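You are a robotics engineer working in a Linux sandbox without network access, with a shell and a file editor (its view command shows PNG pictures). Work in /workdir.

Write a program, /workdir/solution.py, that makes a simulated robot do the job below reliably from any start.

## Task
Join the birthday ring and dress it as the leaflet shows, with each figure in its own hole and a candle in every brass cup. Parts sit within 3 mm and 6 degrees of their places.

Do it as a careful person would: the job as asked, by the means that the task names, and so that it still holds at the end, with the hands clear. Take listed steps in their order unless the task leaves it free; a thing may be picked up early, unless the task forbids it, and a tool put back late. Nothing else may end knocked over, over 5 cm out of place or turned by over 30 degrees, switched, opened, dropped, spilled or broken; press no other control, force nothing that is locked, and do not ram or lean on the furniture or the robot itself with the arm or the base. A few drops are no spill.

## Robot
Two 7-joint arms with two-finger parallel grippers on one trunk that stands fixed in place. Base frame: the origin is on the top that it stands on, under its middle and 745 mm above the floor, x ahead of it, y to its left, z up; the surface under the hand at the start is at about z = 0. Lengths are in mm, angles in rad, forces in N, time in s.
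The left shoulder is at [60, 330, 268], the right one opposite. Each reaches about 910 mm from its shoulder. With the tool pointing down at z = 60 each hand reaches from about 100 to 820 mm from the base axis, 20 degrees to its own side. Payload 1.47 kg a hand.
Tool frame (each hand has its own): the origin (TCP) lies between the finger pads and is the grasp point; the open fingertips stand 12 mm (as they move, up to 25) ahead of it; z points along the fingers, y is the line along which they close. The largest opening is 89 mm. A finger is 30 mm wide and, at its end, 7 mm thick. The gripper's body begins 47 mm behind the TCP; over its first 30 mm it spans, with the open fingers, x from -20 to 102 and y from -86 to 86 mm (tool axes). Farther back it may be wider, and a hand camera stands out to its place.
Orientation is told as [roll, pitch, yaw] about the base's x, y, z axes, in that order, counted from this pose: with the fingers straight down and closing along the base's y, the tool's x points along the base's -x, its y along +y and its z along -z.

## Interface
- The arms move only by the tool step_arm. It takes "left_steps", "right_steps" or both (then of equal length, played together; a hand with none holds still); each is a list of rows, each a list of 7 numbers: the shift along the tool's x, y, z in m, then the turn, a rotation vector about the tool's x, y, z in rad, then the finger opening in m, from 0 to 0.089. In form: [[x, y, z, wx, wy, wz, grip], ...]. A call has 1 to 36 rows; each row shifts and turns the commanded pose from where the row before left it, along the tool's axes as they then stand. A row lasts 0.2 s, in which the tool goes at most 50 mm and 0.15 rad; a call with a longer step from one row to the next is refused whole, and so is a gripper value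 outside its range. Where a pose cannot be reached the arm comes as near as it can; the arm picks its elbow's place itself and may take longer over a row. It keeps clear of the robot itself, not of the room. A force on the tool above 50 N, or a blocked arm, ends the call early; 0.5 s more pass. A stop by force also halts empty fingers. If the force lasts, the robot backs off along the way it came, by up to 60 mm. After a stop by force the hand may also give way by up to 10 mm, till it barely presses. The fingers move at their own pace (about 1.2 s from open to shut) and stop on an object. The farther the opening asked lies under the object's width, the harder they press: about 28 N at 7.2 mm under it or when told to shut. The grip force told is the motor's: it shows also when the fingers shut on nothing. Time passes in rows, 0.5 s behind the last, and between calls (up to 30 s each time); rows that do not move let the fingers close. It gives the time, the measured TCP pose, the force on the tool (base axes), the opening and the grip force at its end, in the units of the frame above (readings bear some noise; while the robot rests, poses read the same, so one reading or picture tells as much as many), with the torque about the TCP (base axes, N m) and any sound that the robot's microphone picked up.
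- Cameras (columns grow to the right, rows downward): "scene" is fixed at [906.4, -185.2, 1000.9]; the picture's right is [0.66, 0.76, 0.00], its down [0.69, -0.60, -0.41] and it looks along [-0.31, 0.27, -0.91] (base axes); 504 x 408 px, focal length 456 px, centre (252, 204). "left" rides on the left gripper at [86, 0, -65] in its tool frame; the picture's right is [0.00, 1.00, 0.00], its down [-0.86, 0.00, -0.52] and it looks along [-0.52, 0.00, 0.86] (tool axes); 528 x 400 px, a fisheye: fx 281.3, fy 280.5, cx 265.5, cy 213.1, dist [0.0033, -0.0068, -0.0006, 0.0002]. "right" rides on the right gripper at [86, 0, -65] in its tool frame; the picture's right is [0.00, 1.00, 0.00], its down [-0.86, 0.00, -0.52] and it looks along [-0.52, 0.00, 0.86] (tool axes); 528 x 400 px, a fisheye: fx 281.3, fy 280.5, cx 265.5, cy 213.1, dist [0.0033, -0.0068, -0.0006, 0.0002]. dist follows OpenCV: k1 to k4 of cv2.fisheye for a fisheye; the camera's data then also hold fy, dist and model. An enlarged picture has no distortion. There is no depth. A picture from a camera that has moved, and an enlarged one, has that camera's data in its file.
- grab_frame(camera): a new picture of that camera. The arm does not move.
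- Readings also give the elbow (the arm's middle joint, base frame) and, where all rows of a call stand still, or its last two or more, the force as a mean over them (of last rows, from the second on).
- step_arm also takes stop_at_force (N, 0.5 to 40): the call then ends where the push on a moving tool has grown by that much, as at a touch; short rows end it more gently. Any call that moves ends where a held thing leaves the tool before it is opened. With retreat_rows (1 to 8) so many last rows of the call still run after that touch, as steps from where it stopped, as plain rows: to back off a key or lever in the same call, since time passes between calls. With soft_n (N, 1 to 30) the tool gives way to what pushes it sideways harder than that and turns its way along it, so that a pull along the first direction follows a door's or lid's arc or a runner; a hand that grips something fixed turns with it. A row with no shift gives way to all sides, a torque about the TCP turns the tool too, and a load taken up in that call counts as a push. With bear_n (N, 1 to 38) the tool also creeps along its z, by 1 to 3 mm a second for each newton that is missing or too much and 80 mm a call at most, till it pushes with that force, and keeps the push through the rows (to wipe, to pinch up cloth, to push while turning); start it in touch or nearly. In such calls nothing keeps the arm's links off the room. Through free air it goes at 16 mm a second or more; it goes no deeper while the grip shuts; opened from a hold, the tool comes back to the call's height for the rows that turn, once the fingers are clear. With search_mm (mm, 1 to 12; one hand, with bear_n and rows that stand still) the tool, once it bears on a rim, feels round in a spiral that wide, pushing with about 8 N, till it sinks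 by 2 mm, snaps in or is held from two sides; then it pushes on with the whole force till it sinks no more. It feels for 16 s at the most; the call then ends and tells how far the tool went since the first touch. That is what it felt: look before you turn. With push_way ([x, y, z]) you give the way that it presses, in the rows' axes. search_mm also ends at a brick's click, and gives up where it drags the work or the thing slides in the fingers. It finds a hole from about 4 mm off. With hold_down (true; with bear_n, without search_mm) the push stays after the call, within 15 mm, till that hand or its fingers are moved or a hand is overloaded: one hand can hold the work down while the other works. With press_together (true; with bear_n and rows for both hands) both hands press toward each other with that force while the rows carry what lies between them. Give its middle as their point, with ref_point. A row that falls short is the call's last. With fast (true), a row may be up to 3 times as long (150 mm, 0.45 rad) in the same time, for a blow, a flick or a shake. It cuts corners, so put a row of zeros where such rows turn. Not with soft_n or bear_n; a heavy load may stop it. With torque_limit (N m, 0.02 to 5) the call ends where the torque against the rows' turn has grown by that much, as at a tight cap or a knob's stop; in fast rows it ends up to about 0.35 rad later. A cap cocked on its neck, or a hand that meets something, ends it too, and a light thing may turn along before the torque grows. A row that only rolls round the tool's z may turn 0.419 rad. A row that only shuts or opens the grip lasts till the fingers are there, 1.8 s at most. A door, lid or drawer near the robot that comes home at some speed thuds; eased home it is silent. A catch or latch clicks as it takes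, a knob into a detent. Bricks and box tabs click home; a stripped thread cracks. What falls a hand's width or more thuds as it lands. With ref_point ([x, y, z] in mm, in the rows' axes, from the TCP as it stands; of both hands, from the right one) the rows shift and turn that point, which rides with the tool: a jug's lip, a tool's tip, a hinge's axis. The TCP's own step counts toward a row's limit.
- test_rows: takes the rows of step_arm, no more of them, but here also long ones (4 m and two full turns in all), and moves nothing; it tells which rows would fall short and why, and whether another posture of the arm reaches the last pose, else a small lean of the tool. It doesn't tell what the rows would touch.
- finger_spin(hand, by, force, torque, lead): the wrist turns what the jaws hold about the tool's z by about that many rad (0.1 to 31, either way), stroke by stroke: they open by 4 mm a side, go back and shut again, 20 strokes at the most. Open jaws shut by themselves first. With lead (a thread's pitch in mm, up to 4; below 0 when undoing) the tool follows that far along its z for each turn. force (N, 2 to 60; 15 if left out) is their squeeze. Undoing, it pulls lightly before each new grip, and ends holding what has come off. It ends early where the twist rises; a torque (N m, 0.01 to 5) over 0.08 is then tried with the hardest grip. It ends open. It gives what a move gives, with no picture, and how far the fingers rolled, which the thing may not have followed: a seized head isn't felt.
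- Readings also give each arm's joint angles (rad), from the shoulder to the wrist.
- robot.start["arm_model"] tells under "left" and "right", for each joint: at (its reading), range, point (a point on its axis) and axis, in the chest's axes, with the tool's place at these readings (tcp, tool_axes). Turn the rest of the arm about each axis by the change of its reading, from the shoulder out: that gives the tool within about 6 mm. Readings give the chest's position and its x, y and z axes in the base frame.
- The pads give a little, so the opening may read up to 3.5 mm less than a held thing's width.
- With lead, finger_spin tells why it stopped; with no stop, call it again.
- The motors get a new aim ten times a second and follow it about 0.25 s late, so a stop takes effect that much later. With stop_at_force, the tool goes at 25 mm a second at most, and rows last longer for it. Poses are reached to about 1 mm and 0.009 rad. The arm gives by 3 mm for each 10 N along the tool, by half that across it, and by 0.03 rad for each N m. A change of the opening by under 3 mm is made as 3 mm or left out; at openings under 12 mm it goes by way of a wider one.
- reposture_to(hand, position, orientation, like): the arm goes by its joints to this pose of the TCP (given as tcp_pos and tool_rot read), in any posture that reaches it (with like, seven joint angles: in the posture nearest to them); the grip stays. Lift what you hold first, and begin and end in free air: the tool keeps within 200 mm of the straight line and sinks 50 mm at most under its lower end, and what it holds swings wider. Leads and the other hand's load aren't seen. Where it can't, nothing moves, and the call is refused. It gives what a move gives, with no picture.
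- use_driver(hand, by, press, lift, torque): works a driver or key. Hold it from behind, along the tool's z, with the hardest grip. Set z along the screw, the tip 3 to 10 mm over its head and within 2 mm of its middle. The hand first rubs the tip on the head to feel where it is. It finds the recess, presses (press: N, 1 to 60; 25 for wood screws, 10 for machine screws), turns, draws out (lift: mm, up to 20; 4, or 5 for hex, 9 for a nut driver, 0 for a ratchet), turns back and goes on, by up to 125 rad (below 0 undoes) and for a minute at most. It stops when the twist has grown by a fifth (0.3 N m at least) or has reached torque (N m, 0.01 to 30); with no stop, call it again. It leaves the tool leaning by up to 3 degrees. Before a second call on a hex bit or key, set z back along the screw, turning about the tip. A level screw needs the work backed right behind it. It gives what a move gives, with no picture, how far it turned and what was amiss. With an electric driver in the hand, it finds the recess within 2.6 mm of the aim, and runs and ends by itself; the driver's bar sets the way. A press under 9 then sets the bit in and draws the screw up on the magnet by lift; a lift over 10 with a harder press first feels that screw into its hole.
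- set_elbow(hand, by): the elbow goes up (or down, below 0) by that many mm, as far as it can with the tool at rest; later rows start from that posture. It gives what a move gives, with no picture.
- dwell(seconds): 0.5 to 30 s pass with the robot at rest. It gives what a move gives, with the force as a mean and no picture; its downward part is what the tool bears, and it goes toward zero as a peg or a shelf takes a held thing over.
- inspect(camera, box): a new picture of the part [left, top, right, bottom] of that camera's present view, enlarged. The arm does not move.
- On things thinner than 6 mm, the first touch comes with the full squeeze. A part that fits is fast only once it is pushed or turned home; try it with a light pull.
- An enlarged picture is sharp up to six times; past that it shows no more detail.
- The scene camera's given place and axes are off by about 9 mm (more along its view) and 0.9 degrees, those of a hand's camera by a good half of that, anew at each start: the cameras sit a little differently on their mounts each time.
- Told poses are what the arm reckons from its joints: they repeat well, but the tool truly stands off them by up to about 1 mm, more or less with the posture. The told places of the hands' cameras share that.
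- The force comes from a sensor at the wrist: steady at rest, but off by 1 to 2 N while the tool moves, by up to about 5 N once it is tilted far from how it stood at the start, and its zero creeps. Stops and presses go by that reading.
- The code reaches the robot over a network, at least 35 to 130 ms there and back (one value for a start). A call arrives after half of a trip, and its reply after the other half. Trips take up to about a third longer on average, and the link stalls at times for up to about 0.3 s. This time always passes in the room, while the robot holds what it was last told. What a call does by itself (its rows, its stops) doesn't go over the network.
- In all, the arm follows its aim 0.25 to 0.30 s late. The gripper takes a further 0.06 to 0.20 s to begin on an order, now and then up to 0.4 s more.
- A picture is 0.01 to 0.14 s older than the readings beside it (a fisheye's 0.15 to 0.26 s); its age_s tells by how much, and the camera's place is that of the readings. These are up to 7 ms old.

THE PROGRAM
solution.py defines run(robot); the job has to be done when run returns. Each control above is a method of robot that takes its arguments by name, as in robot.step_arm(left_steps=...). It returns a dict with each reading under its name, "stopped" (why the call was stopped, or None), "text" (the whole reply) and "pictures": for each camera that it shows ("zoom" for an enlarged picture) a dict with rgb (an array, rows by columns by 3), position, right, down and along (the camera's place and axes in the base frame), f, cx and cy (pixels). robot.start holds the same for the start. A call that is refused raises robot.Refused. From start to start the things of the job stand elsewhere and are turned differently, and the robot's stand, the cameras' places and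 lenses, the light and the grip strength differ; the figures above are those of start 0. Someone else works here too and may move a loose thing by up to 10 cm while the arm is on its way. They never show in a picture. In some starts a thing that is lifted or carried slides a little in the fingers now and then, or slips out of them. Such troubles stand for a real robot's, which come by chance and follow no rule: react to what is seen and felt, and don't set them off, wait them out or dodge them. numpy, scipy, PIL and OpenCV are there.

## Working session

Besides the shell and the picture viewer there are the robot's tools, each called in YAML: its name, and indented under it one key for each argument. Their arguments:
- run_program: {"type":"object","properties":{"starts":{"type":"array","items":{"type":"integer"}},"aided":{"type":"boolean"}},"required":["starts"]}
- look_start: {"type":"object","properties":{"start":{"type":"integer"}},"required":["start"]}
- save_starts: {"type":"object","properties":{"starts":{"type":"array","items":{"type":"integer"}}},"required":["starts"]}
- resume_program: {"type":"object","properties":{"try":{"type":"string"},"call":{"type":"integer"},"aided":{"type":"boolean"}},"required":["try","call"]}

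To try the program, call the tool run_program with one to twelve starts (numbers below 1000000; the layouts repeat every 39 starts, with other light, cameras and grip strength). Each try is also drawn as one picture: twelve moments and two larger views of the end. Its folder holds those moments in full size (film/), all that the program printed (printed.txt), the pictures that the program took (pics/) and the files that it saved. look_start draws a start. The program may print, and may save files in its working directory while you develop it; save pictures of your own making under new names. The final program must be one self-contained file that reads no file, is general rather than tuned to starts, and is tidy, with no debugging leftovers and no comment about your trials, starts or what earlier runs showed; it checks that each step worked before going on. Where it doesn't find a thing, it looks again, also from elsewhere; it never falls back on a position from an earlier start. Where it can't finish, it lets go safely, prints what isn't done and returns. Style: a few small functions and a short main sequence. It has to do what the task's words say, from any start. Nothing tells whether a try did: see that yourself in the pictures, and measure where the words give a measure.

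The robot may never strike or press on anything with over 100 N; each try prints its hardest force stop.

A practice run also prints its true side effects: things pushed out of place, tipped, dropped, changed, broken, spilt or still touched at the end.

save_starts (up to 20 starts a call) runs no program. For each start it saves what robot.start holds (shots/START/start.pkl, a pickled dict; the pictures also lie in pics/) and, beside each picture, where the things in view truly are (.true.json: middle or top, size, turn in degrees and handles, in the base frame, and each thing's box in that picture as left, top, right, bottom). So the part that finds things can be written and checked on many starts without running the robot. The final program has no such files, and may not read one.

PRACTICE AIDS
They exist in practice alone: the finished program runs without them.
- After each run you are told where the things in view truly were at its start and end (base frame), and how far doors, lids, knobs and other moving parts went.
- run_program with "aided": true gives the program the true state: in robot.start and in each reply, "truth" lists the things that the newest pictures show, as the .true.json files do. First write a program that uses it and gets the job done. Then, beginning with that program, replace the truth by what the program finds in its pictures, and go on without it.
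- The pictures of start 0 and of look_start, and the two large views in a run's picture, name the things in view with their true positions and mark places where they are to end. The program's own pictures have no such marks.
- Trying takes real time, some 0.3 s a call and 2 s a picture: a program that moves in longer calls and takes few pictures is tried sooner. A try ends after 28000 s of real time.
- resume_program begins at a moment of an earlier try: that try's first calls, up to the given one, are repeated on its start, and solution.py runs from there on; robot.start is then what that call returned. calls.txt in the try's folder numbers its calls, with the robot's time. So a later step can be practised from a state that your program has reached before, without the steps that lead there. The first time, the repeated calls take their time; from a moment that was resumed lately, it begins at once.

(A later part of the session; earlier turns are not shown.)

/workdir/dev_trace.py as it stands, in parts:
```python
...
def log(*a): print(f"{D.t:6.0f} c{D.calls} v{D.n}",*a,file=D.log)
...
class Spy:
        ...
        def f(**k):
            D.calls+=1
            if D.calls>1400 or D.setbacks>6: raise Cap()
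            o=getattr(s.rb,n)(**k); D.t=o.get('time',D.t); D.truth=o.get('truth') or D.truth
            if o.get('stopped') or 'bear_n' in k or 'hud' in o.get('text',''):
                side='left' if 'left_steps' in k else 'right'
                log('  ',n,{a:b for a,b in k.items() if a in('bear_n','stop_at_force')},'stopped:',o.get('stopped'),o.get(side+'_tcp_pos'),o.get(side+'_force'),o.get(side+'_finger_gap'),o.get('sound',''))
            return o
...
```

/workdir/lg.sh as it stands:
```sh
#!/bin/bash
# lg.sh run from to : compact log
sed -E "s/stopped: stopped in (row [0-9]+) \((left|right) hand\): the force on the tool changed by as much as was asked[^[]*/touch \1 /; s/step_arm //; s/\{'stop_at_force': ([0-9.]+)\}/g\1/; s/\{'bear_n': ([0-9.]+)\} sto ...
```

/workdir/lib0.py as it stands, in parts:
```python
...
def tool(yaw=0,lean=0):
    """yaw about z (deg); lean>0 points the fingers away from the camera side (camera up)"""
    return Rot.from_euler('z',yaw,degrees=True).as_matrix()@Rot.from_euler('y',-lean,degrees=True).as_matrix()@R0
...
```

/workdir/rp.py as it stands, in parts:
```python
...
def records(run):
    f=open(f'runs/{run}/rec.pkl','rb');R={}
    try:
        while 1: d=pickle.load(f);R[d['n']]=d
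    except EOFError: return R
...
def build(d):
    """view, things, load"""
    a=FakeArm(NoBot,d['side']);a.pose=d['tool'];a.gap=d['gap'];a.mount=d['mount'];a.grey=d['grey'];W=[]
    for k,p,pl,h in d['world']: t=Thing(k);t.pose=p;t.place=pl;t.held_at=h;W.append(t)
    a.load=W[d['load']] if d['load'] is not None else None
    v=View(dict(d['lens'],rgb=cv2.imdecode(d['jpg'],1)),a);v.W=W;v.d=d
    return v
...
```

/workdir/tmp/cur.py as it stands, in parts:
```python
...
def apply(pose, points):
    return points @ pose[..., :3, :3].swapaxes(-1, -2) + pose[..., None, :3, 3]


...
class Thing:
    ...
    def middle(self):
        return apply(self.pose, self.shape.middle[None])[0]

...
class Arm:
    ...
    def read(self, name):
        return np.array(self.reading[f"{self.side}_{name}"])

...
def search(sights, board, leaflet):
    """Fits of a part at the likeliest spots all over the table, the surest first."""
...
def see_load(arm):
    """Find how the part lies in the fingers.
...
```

```bash
cd /workdir; n=$(grep -n "advance toadstool" runs/037_start485/log.txt | head -1 | cut -d: -f1); W=150 ./lg.sh 037_start485 $((n+41)) $((n+56)) | grep -v "ring 3\|survey\|ring 1"; echo; n=$(grep -n "advance red" runs/037_start488/log.txt | head -1 | cut -d: -f1); W=150 ./lg.sh 037_start488 $n $((n+50)) | grep -v "ring 3\|survey"
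```

```text
 1558 c599 v159 load [-1.4,0,-1.7,-0.2,24.2,-0.4] s=0.75 gap 38.0 [err [0.5,3.6,-2.1] T106]
 1558 c599 v159 !! SETBACK in best_tool there is no way to set the toadstool down q=0.59
 1558 c599 v159 put_away
 1558 c599 v159 !! SETBACK in best_tool there is no way to set the toadstool down q=0.59
 1560 c600 v159 g3 touch row 7 [498.4,-295.8,43.3] [0.8,0.4,0.2] 38.0 
 1666 c636 v173 find toadstool [492.4,-336.8,16.4] t75 h90.3 [err [-1.9,1.1,0.2] T75]
 1692 c647 v176 == advance toadstool green
 1708 c656 v179 locate toadstool [492.8,-337.0,16.7] t75 h-23.8 q=0.87 [err [-1.6,1.1,0.1] T75]
 1708 c656 v179 plan toadstool 24 right cost 5.5 lean 35 phi 40 w37.0 d[-3. 0. 39.] 0s
 1725 c665 v180 took toadstool [0,-0.2,0,0,0,0] q=0.71 gap 36.9
 1733 c668 v181 load [-0.1,-0.6,-0.1,0.1,0,0.1] s=0.67 gap 36.9 [err [-0.7,-0.5,0.9] T1]
 1734 c670 v182 lined up [474.5,-39.6,74.0] lean 40 [0.5,0.3,-0.1,2.1,0.9,1.0,-2.2]
 1739 c672 v182 g4 touch row 13 [474.7,-39.3,85.7] [1.2,0.2,0] 36.9 

 429 c157 v45 == advance red yellow
 457 c167 v48 locate red [699.1,-259.9,8.5] t0 h138.4 q=0.87 [err [-0.6,0.3,-0.5] T0]
 457 c167 v48 plan red 1 right cost 1.4 lean 0 phi -0 w44.0 d[-1. 0. 5.] 0s
 472 c175 v49 took red [0.2,0,0,0,0,0.1] q=0.94 gap 44.9
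 482 c179 v50 load [-0.3,-0.3,-0.3,-0.2,-0.2,-0.3] s=0.76 gap 44.9 [err [-1.0,0.2,0.7] T1]
 483 c181 v51 ring 1 [-1.0,1.0,0,0,0,0.1] q=0.83
 483 c181 v51 lined up [622.2,-153.8,36.7] lean 0 [1.0,0.8,-0.9,1.7,0.7,1.0,1.5]
 486 c183 v51 g4 touch row 8 [623.0,-153.9,57.3] [-0.6,-0.2,0.9] 44.9 
 488 c184 v51 bear7 [623.2,-153.5,55.4] [-0.9,0.2,5.8] 44.9 
 488 c184 v51 pressed False [1.0,0.3,18.7]
 488 c184 v51 feel [0,0,0,0,0,0]
 492 c188 v52 load [-0.9,-0.6,0.7,-0.3,2.4,-0.1] s=0.78 gap 44.9 [err [-0.5,1.1,0.1] T2]
 494 c190 v53 ring 1 [0.7,0,0,0,0,0.3] q=0.83
 494 c190 v53 lined up [622.2,-155.0,37.3] lean 2 [1.0,0.8,-0.9,1.7,0.7,1.0,1.5]
 497 c192 v53 g4 touch row 9 [621.8,-155.3,57.0] [-0.7,-0.4,1.0] 44.9 
 499 c193 v53 bear7 [622.5,-154.5,56.0] [-2.7,-0.1,7.1] 44.9 
 501 c194 v53 bear7 [622.6,-154.5,56.0] [-1.0,0.2,6.5] 44.9 
 501 c194 v53 pressed False [0.4,0.5,18.7]
 501 c194 v53 feel [0,0,0,0,0,0]
 505 c198 v54 load [0,0.2,-0.2,-0.1,1.0,0] s=0.78 gap 44.9 [err [-1.2,0.6,-0.5] T1]
 506 c200 v55 ring 1 [0.2,0,0,0,0,0.2] q=0.82
 506 c200 v55 lined up [622.6,-155.0,37.2] lean 3 [1.0,0.8,-0.9,1.7,0.7,1.0,1.4]
 510 c202 v55 g4 touch row 9 [622.9,-156.8,57.1] [-0.6,0.3,0.6] 44.9 
 512 c203 v55 bear7 [623.4,-156.8,56.9] [-1.5,-0.4,6.4] 44.9 
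 512 c203 v55 pressed False [0.9,0.2,19.7]
 512 c203 v55 feel [0,0,0,0,0,0]
 516 c207 v56 load [-0.2,0,0.3,0,0.2,0] s=0.78 gap 44.9 [err [-1.2,0.3,0.2] T1]
 517 c209 v57 ring 1 [0.1,0.2,0.1,0,0,0.2] q=0.82
 517 c209 v57 lined up [622.7,-154.8,37.6] lean 3 [1.0,0.8,-0.8,1.7,0.7,1.0,1.4]
 520 c211 v57 g4 touch row 8 [622.9,-152.5,57.2] [-0.1,-0.1,0.3] 44.9 
 522 c212 v57 bear7 [623.8,-152.0,52.7] [-1.4,0.8,3.9] 45.2 
 522 c212 v57 pressed False [1.0,0.8,15.1]
 522 c212 v57 feel [0,0,0,0,0,0]
 524 c213 v57 !! SETBACK in insert the red quarter does not go into its place q=0.82
 524 c213 v57 put_away
 532 c215 v57 g3 touch row 11 [621.9,-327.3,43.4] [-0.2,-0.2,-0.6] 45.2 
 647 c255 v71 find red [624.5,-327.9,10.1] t0 h-26.7 [err [-0.1,-0.9,1.1] T0]
 682 c266 v74 fills False yellow green [-2.4,2.0,-0.1] t0 h-0.4 q=0.75 [err [-10.0,-1.0,0] T0]
 700 c275 v77 locate yellow [554.2,-229.7,8.7] t0 h-84.5 q=0.91 [err [-0.5,0,-0.3] T0]
 700 c275 v77 == advance yellow green
 718 c284 v80 locate yellow [554.3,-229.9,8.7] t0 h-84.3 q=0.91 [err [-0.4,-0.3,-0.3] T0]
 718 c284 v80 plan yellow 1 right cost 1.9 lean 0 phi -0 w44.0 d[-1. -0. 5.] 0s
 732 c292 v81 took yellow [-0.2,0.1,0,0,0,0] q=0.92 gap 44.9
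 735 c295 v82 load [0.1,0.2,0.2,0.2,0.2,0.2] s=0.79 gap 44.9 [err [0,0.7,0.3] T1]
 736 c297 v83 ring 1 [-1.1,0.7,0,0,0,0] q=0.91
 736 c297 v83 lined up [540.4,-231.0,37.1] lean 0 [0.8,0.4,-0.6,2.1,0.3,0.7,0]
 741 c299 v83 pressed True [0.2,-0.2,0]
 763 c310 v86 fills True yellow green [-0.3,0.1,0.2] t0 h0.2 q=0.93 [err [-0.8,-0.6,0.2] T0]
```

```bash
cd /workdir; for b in 025 029 036 037; do echo $b tries $(ls -d runs/${b}_* | wc -l) true $(cat runs/${b}_*/log.txt | grep -c "pressed True") false $(cat runs/${b}_*/log.txt | grep -c "pressed False") short $(cat runs/${b}_*/log.txt | grep -c "fell short"); done; n=$(grep -n "advance yellow" runs/037_start488/log.txt | head -1 | cut -d: -f1); W=130 ./lg.sh 037_start488 1 $((n+22)) | tail -24 | grep -v survey; grep -h -B7 "no way to take the red" runs/037_start472/log.txt | cut -c1-120; grep -h -A8 "no way to take the red" runs/037_start472/log.txt | cut -c1-140 | tail -7
```

```text
025 tries 12 true 180 false 2 short 1
029 tries 12 true 180 false 0 short 0
036 tries 2 true 30 false 0 short 0
037 tries 12 true 152 false 9 short 1
 308 c90 v30 ring 3 [-0.6,0.8,-0.4,0,0,0.2] q=0.91
 308 c90 v30 == advance yellow green
 336 c100 v33 locate yellow [690.9,-449.3,8.1] t0 h131.4 q=0.86 [err [-1.5,1.1,-0.9] T0]
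 336 c100 v33 plan yellow 1 right cost 1.7 lean 0 phi -0 w44.0 d[-1. 0. 5.] 0s
 353 c110 v34 took yellow [0.3,-0.1,0,0,0,0.1] q=0.91 gap 44.9
 362 c114 v35 load [-0.8,0.1,-0.8,0.2,-0.1,1.1] s=0.49 gap 44.5 [err [-6.9,0.5,-0.8] T1]
 364 c116 v36 ring 1 [-0.2,1.1,0.3,0,0,0] q=0.90
 364 c116 v36 lined up [544.2,-227.9,35.9] lean 0 [1.3,0.9,-1.3,2.1,1.0,1.1,2.7]
 369 c118 v36 g4 touch row 14 [544.1,-227.8,45.5] [-0.3,-0.1,1.1] 44.5 
 371 c119 v36 bear7 [544.9,-227.8,45.2] [-1.3,-0.1,6.0] 44.5 
 371 c119 v36 pressed False [0.7,0.1,9.3]
 371 c119 v36 feel [0,0,0,0,0,0]
 375 c123 v37 load [0.4,0.2,0.4,-0.5,0.1,0.7] s=0.44 gap 44.5 [err [-7.8,0.1,-1.2] T9]
 377 c125 v38 ring 1 [0.3,-1.2,0.2,0,0,-0.7] q=0.92
 377 c125 v38 lined up [544.0,-229.2,36.6] lean 0 [1.3,0.8,-1.3,2.1,1.0,1.0,2.7]
 382 c127 v38 g4 touch row 15 [544.8,-229.8,45.9] [0,-0.2,0.6] 44.5 
 384 c128 v38 bear7 [545.0,-229.8,45.8] [-0.4,0.1,5.9] 44.5 
 384 c128 v38 pressed False [1.0,-0.6,9.2]
 384 c128 v38 feel [0,0,0,0,0,0]
 388 c132 v39 load [0.1,-0.1,0.1,0.1,0,0.3] s=0.44 gap 44.5 [err [-7.3,0.3,-2.1] T10]
 390 c134 v40 ring 1 [-0.1,-0.2,0.2,0,0,-0.1] q=0.93
 390 c134 v40 lined up [543.9,-229.2,36.9] lean 0 [1.3,0.8,-1.3,2.1,1.0,1.0,2.7]
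 395 c136 v40 g4 touch row 15 [542.2,-229.1,46.2] [-0.5,-0.1,0.4] 44.5 
 397 c137 v40 bear7 [543.4,-229.5,45.9] [-1.0,0,6.0] 44.5 
   853 c230 v63   load [0.4, 0.3, 0.3, 0.0, -0.0, 0.0] s=0.72 gap 20.4 [err [-0.3, 0.2, -0.3] true tilt 0]
   860 c232 v63    step_arm {'stop_at_force': 3} stopped: stopped in row 11 (right hand): the force on the tool changed 
   863 c234 v63 == advance red yellow
   900 c244 v66   locate red [738.6, -362.8, 5.1] t18 h-2.2 q=0.93 [err [-0.5, -0.3, -0.8] true tilt 18]
   900 c244 v66   no plan red 1 limit inf 0s
   900 c244 v66    move_aside
   900 c244 v66   no plan red 80 limit inf 4s
   900 c244 v66 !! SETBACK in advance there is no way to take the red quarter q=0.93
  1134 c289 v83   ring 3 [-1.2, -0.1, -0.5, -0.0, -0.0, -0.0] q=0.93
  1134 c289 v83 == advance red yellow
  1166 c298 v86   locate red [738.7, -363.1, 5.4] t18 h-2.3 q=0.90 [err [-0.4, -0.5, -0.4] true tilt 18]
  1166 c298 v86   no plan red 1 limit inf 0s
  1166 c298 v86    move_aside
  1166 c298 v86   no plan red 80 limit inf 5s
  1166 c298 v86   plan red 80 right cost 8.8 lean 5 phi -7 w50.7 d[-2.  8.  8.] 1s
```

```bash
cd /workdir; grep -c "pressed False" runs/037_*/log.txt | grep -v ":0"; n=$(grep -n "advance yellow" runs/037_start488/log.txt | head -1 | cut -d: -f1); W=130 ./lg.sh 037_start488 $((n+23)) $((n+36)) | grep -v survey; echo; grep -h " load " runs/02[5-9]_*/log.txt runs/03[0-7]_*/log.txt | python -c "
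import sys,re,numpy as np
R=[]
for l in sys.stdin:
    m=re.search(r's=([\d.]+) gap ([\d.]+) \[err \[(.*?)\]',l)
    if m: R.append((float(m[1]),float(m[2]),*eval(m[3])))
R=np.array(R);q=R[:,1]>42;e=np.linalg.norm(R[:,2:],axis=1)
print(len(R),'quarters',q.sum(),'support pct',np.percentile(R[q,0],[1,3,10,50]),'round',np.percentile(R[~q,0],[1,3,10,50]))
print(R[(e>3)&(e<30)].round(2).tolist())
"
```

```text
runs/037_start472/log.txt:2
runs/037_start488/log.txt:7
 397 c137 v40 pressed False [1.5,-0.3,9.0]
 397 c137 v40 feel [0,0,0,0,0,0]
 401 c141 v41 load [-0.4,-0.1,-0.4,0,0,-0.4] s=0.44 gap 44.5 [err [-7.8,0.4,-1.2] T10]
 403 c143 v42 ring 1 [-0.3,0.1,0.2,0,0,0.1] q=0.92
 403 c143 v42 lined up [543.4,-229.1,36.6] lean 0 [1.3,0.8,-1.3,2.1,0.9,1.0,2.7]
 408 c145 v42 g4 touch row 15 [545.1,-229.4,45.4] [-0.3,-0.2,-0.6] 44.5 
 410 c146 v42 bear7 [545.6,-228.9,37.2] [-0.6,-0.2,1.4] 44.5 
 410 c146 v42 pressed True [0.2,0.2,0.6]
 429 c157 v45 ring 3 [0.4,-1.8,-0.4,0,0,-1.1] q=0.73
 429 c157 v45 fills True yellow green [-2.1,1.6,0.2] t0 h0.2 q=0.67 [err [-10.5,-1.7,0.2] T0]
 429 c157 v45 == advance red yellow
 457 c167 v48 locate red [699.1,-259.9,8.5] t0 h138.4 q=0.87 [err [-0.6,0.3,-0.5] T0]
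 457 c167 v48 plan red 1 right cost 1.4 lean 0 phi -0 w44.0 d[-1. 0. 5.] 0s
 472 c175 v49 took red [0.2,0,0,0,0,0.1] q=0.94 gap 44.9

712 quarters 148 support pct [0.44   0.5146 0.67   0.77  ] round [0.58 0.6  0.63 0.72]
[[0.55, 44.9, -3.0, 0.7, 0.3], [0.76, 12.5, 1.6, -2.8, 12.4], [0.76, 12.5, 2.5, -3.5, 13.3], [0.79, 12.5, 3.4, -3.8, 13.5], [0.81, 12.5, 2.7, -3.0, 13.8], [0.79, 12.5, 2.2, -3.6, 12.7], [0.78, 12.5, 1.3, -2.8, 12.5], [0.86, 37.5, 0.2, 0.7, 3.0], [0.44, 44.4, 6.2, -1.0, 1.7], [0.75, 38.0, 0.5, 3.6, -2.1], [0.49, 44.5, -6.9, 0.5, -0.8], [0.44, 44.5, -7.8, 0.1, -1.2], [0.44, 44.5, -7.3, 0.3, -2.1], [0.44, 44.5, -7.8, 0.4, -1.2], [0.68, 37.6, 2.8, 0.5, 1.8], [0.78, 12.7, 3.1, 0.4, 0.7]]
```

```bash
cd /workdir; grep -H "s=0.44 gap 44.4\|s=0.55 gap 44.9" runs/0[23]*/log.txt | cut -c1-150; cat > e69.py <<'EOF'
"""see_load on recorded pictures: error against the truth"""
from rp import *
import cur,re
def loads(run,only=None):
    L=open(f'runs/{run}/log.txt').read();ns=[int(n) for n in re.findall(r'v(\d+) +load',L)]
    R=records(run)
    for n in only or ns:
        d=R[n]
        if d['load'] is None: continue
        v=build(d);a=v.arm;p=a.load
        k=n
        while R[k-1]['load']==d['load']: k-=1
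        p.taken_at=R[k]['world'][d['load']][3]
        cur.snap=lambda *x:v;best=[0];f=fit
        def spy(*x,**kw): o=f(*x,**kw);best.append(o[1]);return o
        cur.fit=spy;t=time.process_time()
        try: see_load(a)
        except Setback: pass
        cur.fit=f
        key={'cup':'candle cup','candle':'birthday candle'}.get(p.kind,p.kind);mid=apply(v.tool@p.held_at,p.shape.middle[None])[0]
        c=[x for x in d['truth'] if key in x['name']]
        if c:
            x=min(c,key=lambda x:norm(mid-x['centre']));yield n,p.kind,round(best[1],2),round(max(best),2),(mid-x['centre']).round(1).tolist(),round(time.process_time()-t,1)
if __name__=='__main__':
    for arg in sys.argv[1:]:
        run,*ns=arg.split(':')
        for o in loads(run,[int(n) for n in ns]): print(run,*o)
EOF
python e69.py 037_start488:35:37:39:41
```

```text
runs/025_start135/log.txt:   710 c287 v79   load [-0.5, 0.4, -0.5, -0.1, -0.0, -0.6] s=0.55 gap 44.9 [err [-3.0, 0.7, 0.3] true tilt 0]
runs/025_start135/log.txt:   721 c296 v81   load [-3.4, -0.2, 0.1, 0.0, -0.5, 2.7] s=0.55 gap 44.9 [err [-0.1, 0.2, 0.8] true tilt 0]
runs/037_start472/log.txt:  1430 c372 v102   load [-0.2, -0.1, -0.2, 0.0, -0.2, -1.1] s=0.44 gap 44.4 [err [6.2, -1.0, 1.7] true tilt 1]
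037_start488 35 yellow 0.47 0.49 [-6.9, 0.6, -0.8] 1.3
037_start488 37 yellow 0.3 0.44 [-8.0, 0.1, -1.3] 0.8
037_start488 39 yellow 0.29 0.44 [-7.2, 0.3, -2.1] 0.8
037_start488 41 yellow 0.28 0.44 [-7.9, 0.4, -1.2] 0.8
```

```bash
cd /workdir && ls && wc -l src/*.py && cat build.sh && cat e69.py
```

```text
body.py
build.sh
dev.py
dev_409.py
dev_collect.py
dev_rest.py
dev_trace.py
ds.py
e1.py
e10.py
e11.py
e12.py
e13.py
e14.py
e15.py
e16.py
e17.py
e18.py
e19.py
e2.py
e20.py
e21.py
e22.py
e23.py
e24.py
e25.py
e26.py
e27.py
e28.py
e28b.py
e28c.py
e28d.py
e29.py
e3.py
e30.py
e31.py
e32.py
e33.py
e34.py
e35.py
e36.py
e37.py
e38.py
e39.py
e4.py
e40.py
e41.py
e42.py
e43.py
e44.py
e45.py
e46.py
e47.py
e48.py
e49.py
e5.py
e50.py
e51.py
e52.py
e53.py
e54.py
e55.py
e56.py
e57.py
e58.py
e59.py
e6.py
e60.py
e61.py
e62.py
e63.py
e64.py
e65.py
e66.py
e67.py
e68.py
e69.py
e7.py
e8.py
e9.py
edit.py
kin.py
lg.sh
lib0.py
off.py
pics
rp.py
runs
sb.sh
shots
solution.py
src
start0
sv.py
tmp
tools_sheet.py
traj.py
truth.py
vis0.py
  216 src/a_model.py
  276 src/b_hand.py
  237 src/c_see.py
   94 src/d_find.py
  242 src/e_table.py
  352 src/f_work.py
 1417 total
#!/bin/bash
cd /workdir; cat src/[a-z]_*.py $1 > solution.py
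"""see_load on recorded pictures: error against the truth"""
from rp import *
import cur,re
def loads(run,only=None):
    L=open(f'runs/{run}/log.txt').read();ns=[int(n) for n in re.findall(r'v(\d+) +load',L)]
    R=records(run)
    for n in only or ns:
        d=R[n]
        if d['load'] is None: continue
        v=build(d);a=v.arm;p=a.load
        k=n
        while R[k-1]['load']==d['load']: k-=1
        p.taken_at=R[k]['world'][d['load']][3]
        cur.snap=lambda *x:v;best=[0];f=fit
        def spy(*x,**kw): o=f(*x,**kw);best.append(o[1]);return o
        cur.fit=spy;t=time.process_time()
        try: see_load(a)
        except Setback: pass
        cur.fit=f
        key={'cup':'candle cup','candle':'birthday candle'}.get(p.kind,p.kind);mid=apply(v.tool@p.held_at,p.shape.middle[None])[0]
        c=[x for x in d['truth'] if key in x['name']]
        if c:
            x=min(c,key=lambda x:norm(mid-x['centre']));yield n,p.kind,round(best[1],2),round(max(best),2),(mid-x['centre']).round(1).tolist(),round(time.process_time()-t,1)
if __name__=='__main__':
    for arg in sys.argv[1:]:
        run,*ns=arg.split(':')
        for o in loads(run,[int(n) for n in ns]): print(run,*o)
```

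```bash
cd /workdir && cat src/f_work.py
```

```text
# ------------------------------------------------------------------ handling

Plan = namedtuple("Plan", "cost arm tool held_at width goals", defaults=[np.inf] + [None] * 5)
PLAY, HOVER, EASY = 12, 32, 7


@lru_cache(None)
def grips(shape):
    """The ways to hold a shape: how much each is disliked, the shape's pose in the tool frame and its width."""
    choices = (grid(range(-150, 151, 10), (-12, -8, 0, 8, 12), (3, 5, 8, 12)) if shape.is_round
               else grid(range(-20, 21, 10), [0], (4, 7)))
    ways = []
    for (hold, width, dislike), (lean, aside, depth) in product(shape.holds, choices):
        held_at = inv(hold @ turn(y=lean) @ DOWN @ shift(aside, 0, depth - fingertip(width)))
        x, y, z = apply(held_at, shape.corners).T
        if not ((abs(y) > width / 2 + 1.5) & (abs(x) < 17) & (z < fingertip(width) + 2)).any():
            at_pad_edge = min(depth, 15 - abs(aside)) < 4  # where a narrow rim is easily squeezed out
            ways.append((dislike * (1 + 2 * at_pad_edge) + (aside / 10) ** 2 + 5 / depth, held_at, width))
    return ways


def pinches(part):
    """Ways to pinch a part from above just as it lies, told like grips, and the pose in which to set it down."""
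    pose, ways = likenesses(part.shape, part.pose)[0], []
    points = apply(pose, np.r_[part.shape.corners, part.shape.cloud])
    for spot, (yaw, lean, depth) in zip(rng.choice(points, 600), rng.uniform([0, -25, 1], [360, 25, 7], (600, 3))):
        tips = shift(*spot[:2], part.middle[2] - depth) @ turn(z=yaw) @ turn(y=lean) @ DOWN
        x, y, z = apply(inv(tips), points).T
        between = y[(abs(x) < 17) & (z < 2)]
        if len(between) > 10 and (width := np.ptp(between)) < 60:
            tips = tips @ shift(y=between.min() + width / 2)
            dislike = (width + norm(tips[:3, 3] - part.middle)) / 10 + 3 / depth
            ways.append((dislike, shift(z=fingertip(width)) @ inv(tips) @ pose, width))
    return ways, turn(z=-heading(pose)) @ shift(*-part.middle[:2], 2 - points[:, 2].min()) @ pose


def likenesses(shape, pose):
    """All the poses in which a shape looks as it does in this one."""
    if not shape.is_round:
        return pose[None]
    if tilt(pose) > .5:
        pose = shift(*pose[:3, 3]) @ turn(z=np.degrees(np.arctan2(pose[1, 2], pose[0, 2]))) @ turn(y=tilt(pose))
    return pose @ turn(z=np.arange(0, 360, 15))


def awkwardness(tools):
    """A cost for leaning the hand; its fingers have to close along a fairly level line."""
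    lean, slant = tilt(tools @ DOWN), abs(tools[:, 2, 1])
    return np.where((lean < 72) & (slant < .45), (lean / 35) ** 2 + lean / 60 + 3 * slant, np.inf)


def crowding(tools, width, heights, least):
    """The awkwardness of each tool pose, with a cost for coming near anything; `least` is the margin it must keep."""
    costs = awkwardness(tools)
    for margin, price in ((least, np.inf), (1, 6), (2.5, 2), (5, .8), (9, .4)):
        able = np.flatnonzero(costs < np.inf)
        points = np.vstack([hand_points(int(width + play), margin) for play in (0, PLAY)])
        costs[able[heights.clearance(apply(tools[able], points)) < 0]] += price
    return costs


def carry_cost(arm, takes, take_costs, puts, put_costs, heights):
    """The cost of going from home to one of the takes, and from there straight to one of the puts; and that take."""
    for first in arm.ways(takes, take_costs, heights, HOME)[:3]:
        for second in arm.ways(puts, put_costs, heights, first.joints):
            return first.cost + second.cost, first.pose
    return np.inf, None


def best_plan(table, part, holds, goals, limit=np.inf):
    """The best way, under a cost limit, for an arm to take the part by one of the holds to one of the goals."""
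    heights, starts = table.heights(part), likenesses(part.shape, part.pose)
    least = 1 if table.setbacks < 3 else -1
    whim = .2 + table.setbacks / 2
    ways = [(dislike + rng.uniform(0, whim), held_at, width, starts @ inv(held_at), goals @ inv(held_at))
            for dislike, held_at, width in holds]
    bounds = [dislike + awkwardness(takes).min() + awkwardness(puts).min(initial=np.inf)
              for dislike, _, _, takes, puts in ways]
    best = Plan(limit)
    for i in np.argsort(bounds):
        dislike, held_at, width, takes, puts = ways[i]
        if bounds[i] + .5 >= best.cost:
            break
        take_costs = crowding(takes, width, heights, least)
        if dislike + take_costs.min() >= best.cost:
            continue
        put_costs = crowding(puts, width, heights, least)
        for arm in table.arms:
            if dislike + take_costs.min() + put_costs.min() + .3 < best.cost:
                cost, tool = carry_cost(arm, takes, take_costs, puts, put_costs, heights)
                best = Plan(cost + dislike, arm, tool, held_at, width, goals) if cost + dislike < best.cost else best
    return best


def take(table, part, plan):
    """Hover over the part, make sure of it, grip it and lift it."""
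    arm, tool, shape = plan.arm, plan.tool, part.shape
    arm.grip = round(plan.width + PLAY)
    fingertips = apply(tool, hand_points(arm.grip, 0))[:, 2].min()
    height = part.points[:, 2].max() + 15 - fingertips
    table.rest(arm)
    table.go(arm, tool, height)
    sights = table.sights([snap(arm, part.middle, shape.radius + 25)], part)
    pose, support = fit(sights, part.pose, centred(shape, part.pose), [.3, .3, .03, 1e-4, 1e-4, .003])
    if quality(sights, pose, support) < GOOD or norm(centred(shape, pose) - centred(shape, part.pose)) > 4:
        raise Setback(f"the {part} is not where it was")
    tool = pose @ inv(part.pose) @ tool
    arm.move([raised(tool, height)])
    if arm.move([tool], pace=5, stop_at_force=5):
        if norm((arm.pose - tool)[:3, 3]) > 3:
            raise Setback(f"the hand met something on its way to the {part}")
        arm.move([raised(arm.pose, 1)])
    arm.set_grip(0)
    if abs(arm.read("finger_gap") - plan.width) > 4:
        raise Setback(f"the fingers did not shut on the {part}")
    arm.load, part.pose, part.taken_at, part.held_at = part, None, plan.held_at, plan.held_at
    arm.move([raised(arm.pose, HOVER)], pace=12)


def see_load(arm):
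    """Find how the part lies in the fingers.

    One picture tells little about distance, so the part is taken to have slid
    along the line of sight, or to have swivelled, only if that fits clearly better.
    """
    part, middle = arm.load, centred(arm.load.shape, arm.load.held_at)
    view = snap(arm, (arm.pose @ middle)[:3, 3], part.shape.radius + 12)
    sights, as_taken = [Sight(view, part, [])], view.tool @ part.taken_at
    pads = view.tool @ shift(z=fingertip(view.gap) - 7)
    along_sight = pads @ twist(swing(UP, unit((middle - CAMERA)[:3, 3])))
    pose, support = fit(sights, as_taken, along_sight, [1, 1, .1, .02, .006, .02], (3, 2, 1.3, .8, .5))
    guesses = [shift(z=-slide) @ pads @ turn(y=swivel) @ inv(pads) @ as_taken
               for swivel, slide in product((0, -12, 12, -30, 30, -50, 50), (-2, 4, 10))]
    for guess, lead in [(view.tool @ part.held_at, .12), *product(guesses, [.18])]:
        slid = fit(sights, guess, pads, [2, 1, 2, .02, .1, .02], (6, 4, 3, 2, 1.3, .8, .5))
        if slid[1] > max(support + lead, .35 + lead):
            pose, support = slid
        if support > .57:
            break
    if support < .2:
        raise Setback(f"the {part} has shifted in the fingers")
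    part.held_at = inv(view.tool) @ pose


def best_tool(table, arm, goals, strain=.1):
    """The best tool pose that brings the load into one of the goals, on a low and straight way."""
    heights, tools = table.heights(), goals @ inv(arm.load.held_at)
    costs = crowding(tools, arm.read("finger_gap"), heights, least=-1)
    for way in arm.ways(tools, costs, heights, arm.joints, strain):
        if arm.route(shift(z=HOVER) @ way.pose, way.pose, heights, margin=0):
            return way.pose
    raise Setback(f"there is no way to set the {arm.load} down")


def line_up(table, arm, place):
    """Hover over the place till the load and the ring, seen together, are in line; gives the pose to go down to."""
    for looks in range(5):
        tool = best_tool(table, arm, likenesses(arm.load.shape, table.goal(place)), strain=.1 + 10 * looks)
        off = norm(untwist(inv(arm.pose) @ shift(z=HOVER) @ tool).reshape(2, 3), axis=1)
        if looks and (off < [3, .05]).all():
            return tool
        table.go(arm, tool, HOVER)
        see_load(arm)
        table.follow_ring([snap(arm, (table.goal(place) @ shift(z=20))[:3, 3], 110)])
    raise Setback(f"the {arm.load} does not come into line with its place")


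def let_go(arm):
    part, arm.load = arm.load, None
    part.pose = arm.pose @ part.held_at
    arm.set_grip(arm.read("finger_gap") + PLAY - 1)
    arm.move([raised(arm.pose, HOVER)], pace=12)


def press_home(arm, tool):
    """Go down to the tool pose, giving way where a rim pushes the load aside; tells whether it got there."""
    arm.move([shift(z=HOVER) @ tool])
    free_force, aside = arm.read("force"), np.zeros(3)
    arm.move([shift(z=-1) @ tool], pace=2, stop_at_force=4)
    for _ in range(4):
        if (arm.pose - tool)[2, 3] < 1.5:
            break
        rows = [[*step, 0, 0, 0, 0] for step in [(aside @ arm.pose[:3, :3] / 1000).tolist()] + [[0, 0, 0]] * 7]
        arm.step(rows, bear_n=7, push_way=(-arm.pose[2, :3]).tolist())
        push = arm.read("force") - free_force
        aside = unit(push * [1, 1, 0]) * .8 * (norm(push[:2]) > 1.5)
        if push[2] > 4 and not aside.any():
            break
    return (arm.pose - tool)[2, 3] < 3


def feel_slide(arm, rim):
    """A load that has met the rim at this height too soon must have slid down in the fingers."""
    part, tool = arm.load, arm.pose
    if 2.5 < (tool @ part.held_at)[2, 3] - rim < 20:
        as_taken = tool @ part.taken_at
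        part.held_at = part.taken_at = inv(tool) @ shift(z=rim - as_taken[2, 3]) @ as_taken


def draw_round(table, arm, place):
    """Play in the joints lets the ring go askew; ease it back by the part that the hand holds in it."""
    skew = (inv(table.green.pose @ around(180)) @ table.quarters["red"].pose)[1, 3]
    if abs(skew) > 1.3:
        side = np.sign(place.offset[1, 3])
        joint = table.quarters[place.quarter].pose @ around(45 * side)
        inward = np.copysign(1.8, skew) * side * (-1) ** QUARTERS.index(place.quarter)
        arm.move([shift(*-inward * joint[:2, 0], .5) @ arm.pose], pace=1.5, stop_at_force=5)


def insert(table, arm, place):
    """Put the load into its place. If it catches, line it up anew and try a little nearer and farther."""
    part = arm.load
    for nearer in (0, 0, 2, -2):
        tool, goal = line_up(table, arm, place), table.goal(place)
        to_camera = unit((tool @ CAMERA - goal)[:3, 3] * [1, 1, 0])
        if press_home(arm, shift(*nearer * to_camera) @ tool):
            if part.shape.is_round:
                draw_round(table, arm, place)
            let_go(arm)
            part.pose, part.place = goal, place
            return table.check_ring()
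        feel_slide(arm, goal[2, 3] + place.depth)
        arm.move([shift(z=HOVER) @ arm.pose], pace=8)
    raise Setback(f"the {part} does not go into its place")


def set_down(table, arm, berths):
    """Lower the load onto a free spot till it touches."""
    tool = best_tool(table, arm, berths)
    table.go(arm, tool, HOVER / 2)
    goal = tool @ arm.load.held_at
    see_load(arm)
    tool = best_tool(table, arm, goal[None])
    arm.move([shift(z=HOVER / 2) @ tool])
    arm.move([shift(z=-5) @ tool], pace=2, stop_at_force=3)
    let_go(arm)


def move_aside(table, part, limit):
    """Move a part to a free spot, upright unless that is much harder; tells whether there was a way under the limit."""
    best = Plan(limit)
    options = [(grips(part.shape), rest, 11 * (tilt(rest) > 1)) for rest in part.shape.rests]
    if table.setbacks:
        options.append((*pinches(part), 25))
    for holds, rest, penalty in options:
        plan = best_plan(table, part, holds, table.berths(part, rest, part.middle), best.cost - penalty)
        best = plan if plan.arm else best
    if best.arm:
        part.detours += 1
        take(table, part, best)
        set_down(table, best.arm, best.goals)
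    return bool(best.arm)


def in_the_way(table, part):
    """The loose parts that lie on this one or on the ring's site, the uppermost first."""
    def covers(other):
        points = apply(part.pose, part.shape.cloud)
        return other.middle[2] > part.middle[2] and (Heights([other]).under(points) > points[:, 2]).mean() > .05

    return sorted((other for other in table.loose(part)
                   if covers(other) or norm((other.points - table.centre())[:, :2], axis=1).min() < SITE),
                  key=lambda other: -other.middle[2])


def advance(table, place):
    """Fill the place, or else do one move that makes way for that."""
    goal = table.goal(place)
    part = min((part for part in table.loose() if part.kind == place.kind), default=None,
               key=lambda part: norm(part.middle - goal[:3, 3]))
    if not part or not table.locate(part):
        raise Setback(f"no {Thing(place.kind)} is to be found")
    if part.place:
        return
    movers, plan = in_the_way(table, part), Plan()
    if not movers:
        plan = best_plan(table, part, grips(part.shape), likenesses(part.shape, goal))
    if not movers and plan.cost > EASY:
        gaps = {other: min(norm(other.middle - spot) for spot in (part.middle, goal[:3, 3])) for other in table.loose()}
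        near = [other for other in gaps if other is part or not plan.arm and gaps[other] < 150 - 40 * other.detours]
        movers = sorted(near, key=lambda other: (other.detours - 2 * (tilt(other.pose) > 20), gaps[other]))
    for mover in movers:
        if mover is not part and not table.locate(mover):
            raise Setback(f"the {mover} is not where it was")
        if mover.place or move_aside(table, mover, plan.cost - 1 - 4 * mover.detours):
            return
    if not plan.arm:
        raise Setback(f"there is no way to take the {part}")
    take(table, part, plan)
    insert(table, plan.arm, place)
    table.setbacks = 0


def free_hands(table):
    """Set down whatever a hand still holds and draw the hands back."""
    for arm in table.arms:
        if arm.load:
            put_away(table, arm)
        if arm.grip == 0:
            arm.set_grip(arm.read("finger_gap") + PLAY)
        if arm.pose[2, 3] < 150:
            arm.move([raised(arm.pose, 60)], pace=12)
    table.rest(*table.arms)


def put_away(table, arm):
    """Lower a load that cannot be used till it touches, over a free spot if there is a way to one."""
    part = arm.load
    with suppress(Setback):
        berths = np.concatenate([table.berths(part, rest, arm.pose[:3, 3]) for rest in part.shape.rests])
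        table.go(arm, best_tool(table, arm, berths), HOVER)
    if arm.load:
        arm.load = None
        arm.move([shift(z=-150) @ arm.pose], pace=3, stop_at_force=3)


# ------------------------------------------------------------------- the job

MOST_MOVES, MOST_SETBACKS_IN_A_ROW = 80, 8


def take_stock(table):
    """Find out how everything stands, at the start and after each setback."""
    if table.calibrated:
        free_hands(table)
    else:
        table.calibrate()
    table.survey()
    table.check_ring()


def run(robot):
    table, up_to_date = Table(robot), False
    for _ in range(MOST_MOVES):
        try:
            if not up_to_date:
                take_stock(table)
                up_to_date = True
            if not table.unfilled():
                break
            advance(table, table.unfilled()[0])
        except (Setback, robot.Refused) as setback:
            print(f"Setback: {setback}.")
            up_to_date, table.setbacks = False, table.setbacks + 1
            if table.setbacks > MOST_SETBACKS_IN_A_ROW:
                break
    with suppress(Setback, robot.Refused):
        free_hands(table)
    for place in table.unfilled():
        print(f"Not done: the {Thing(place.kind)} at the {place.quarter} quarter.")
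```

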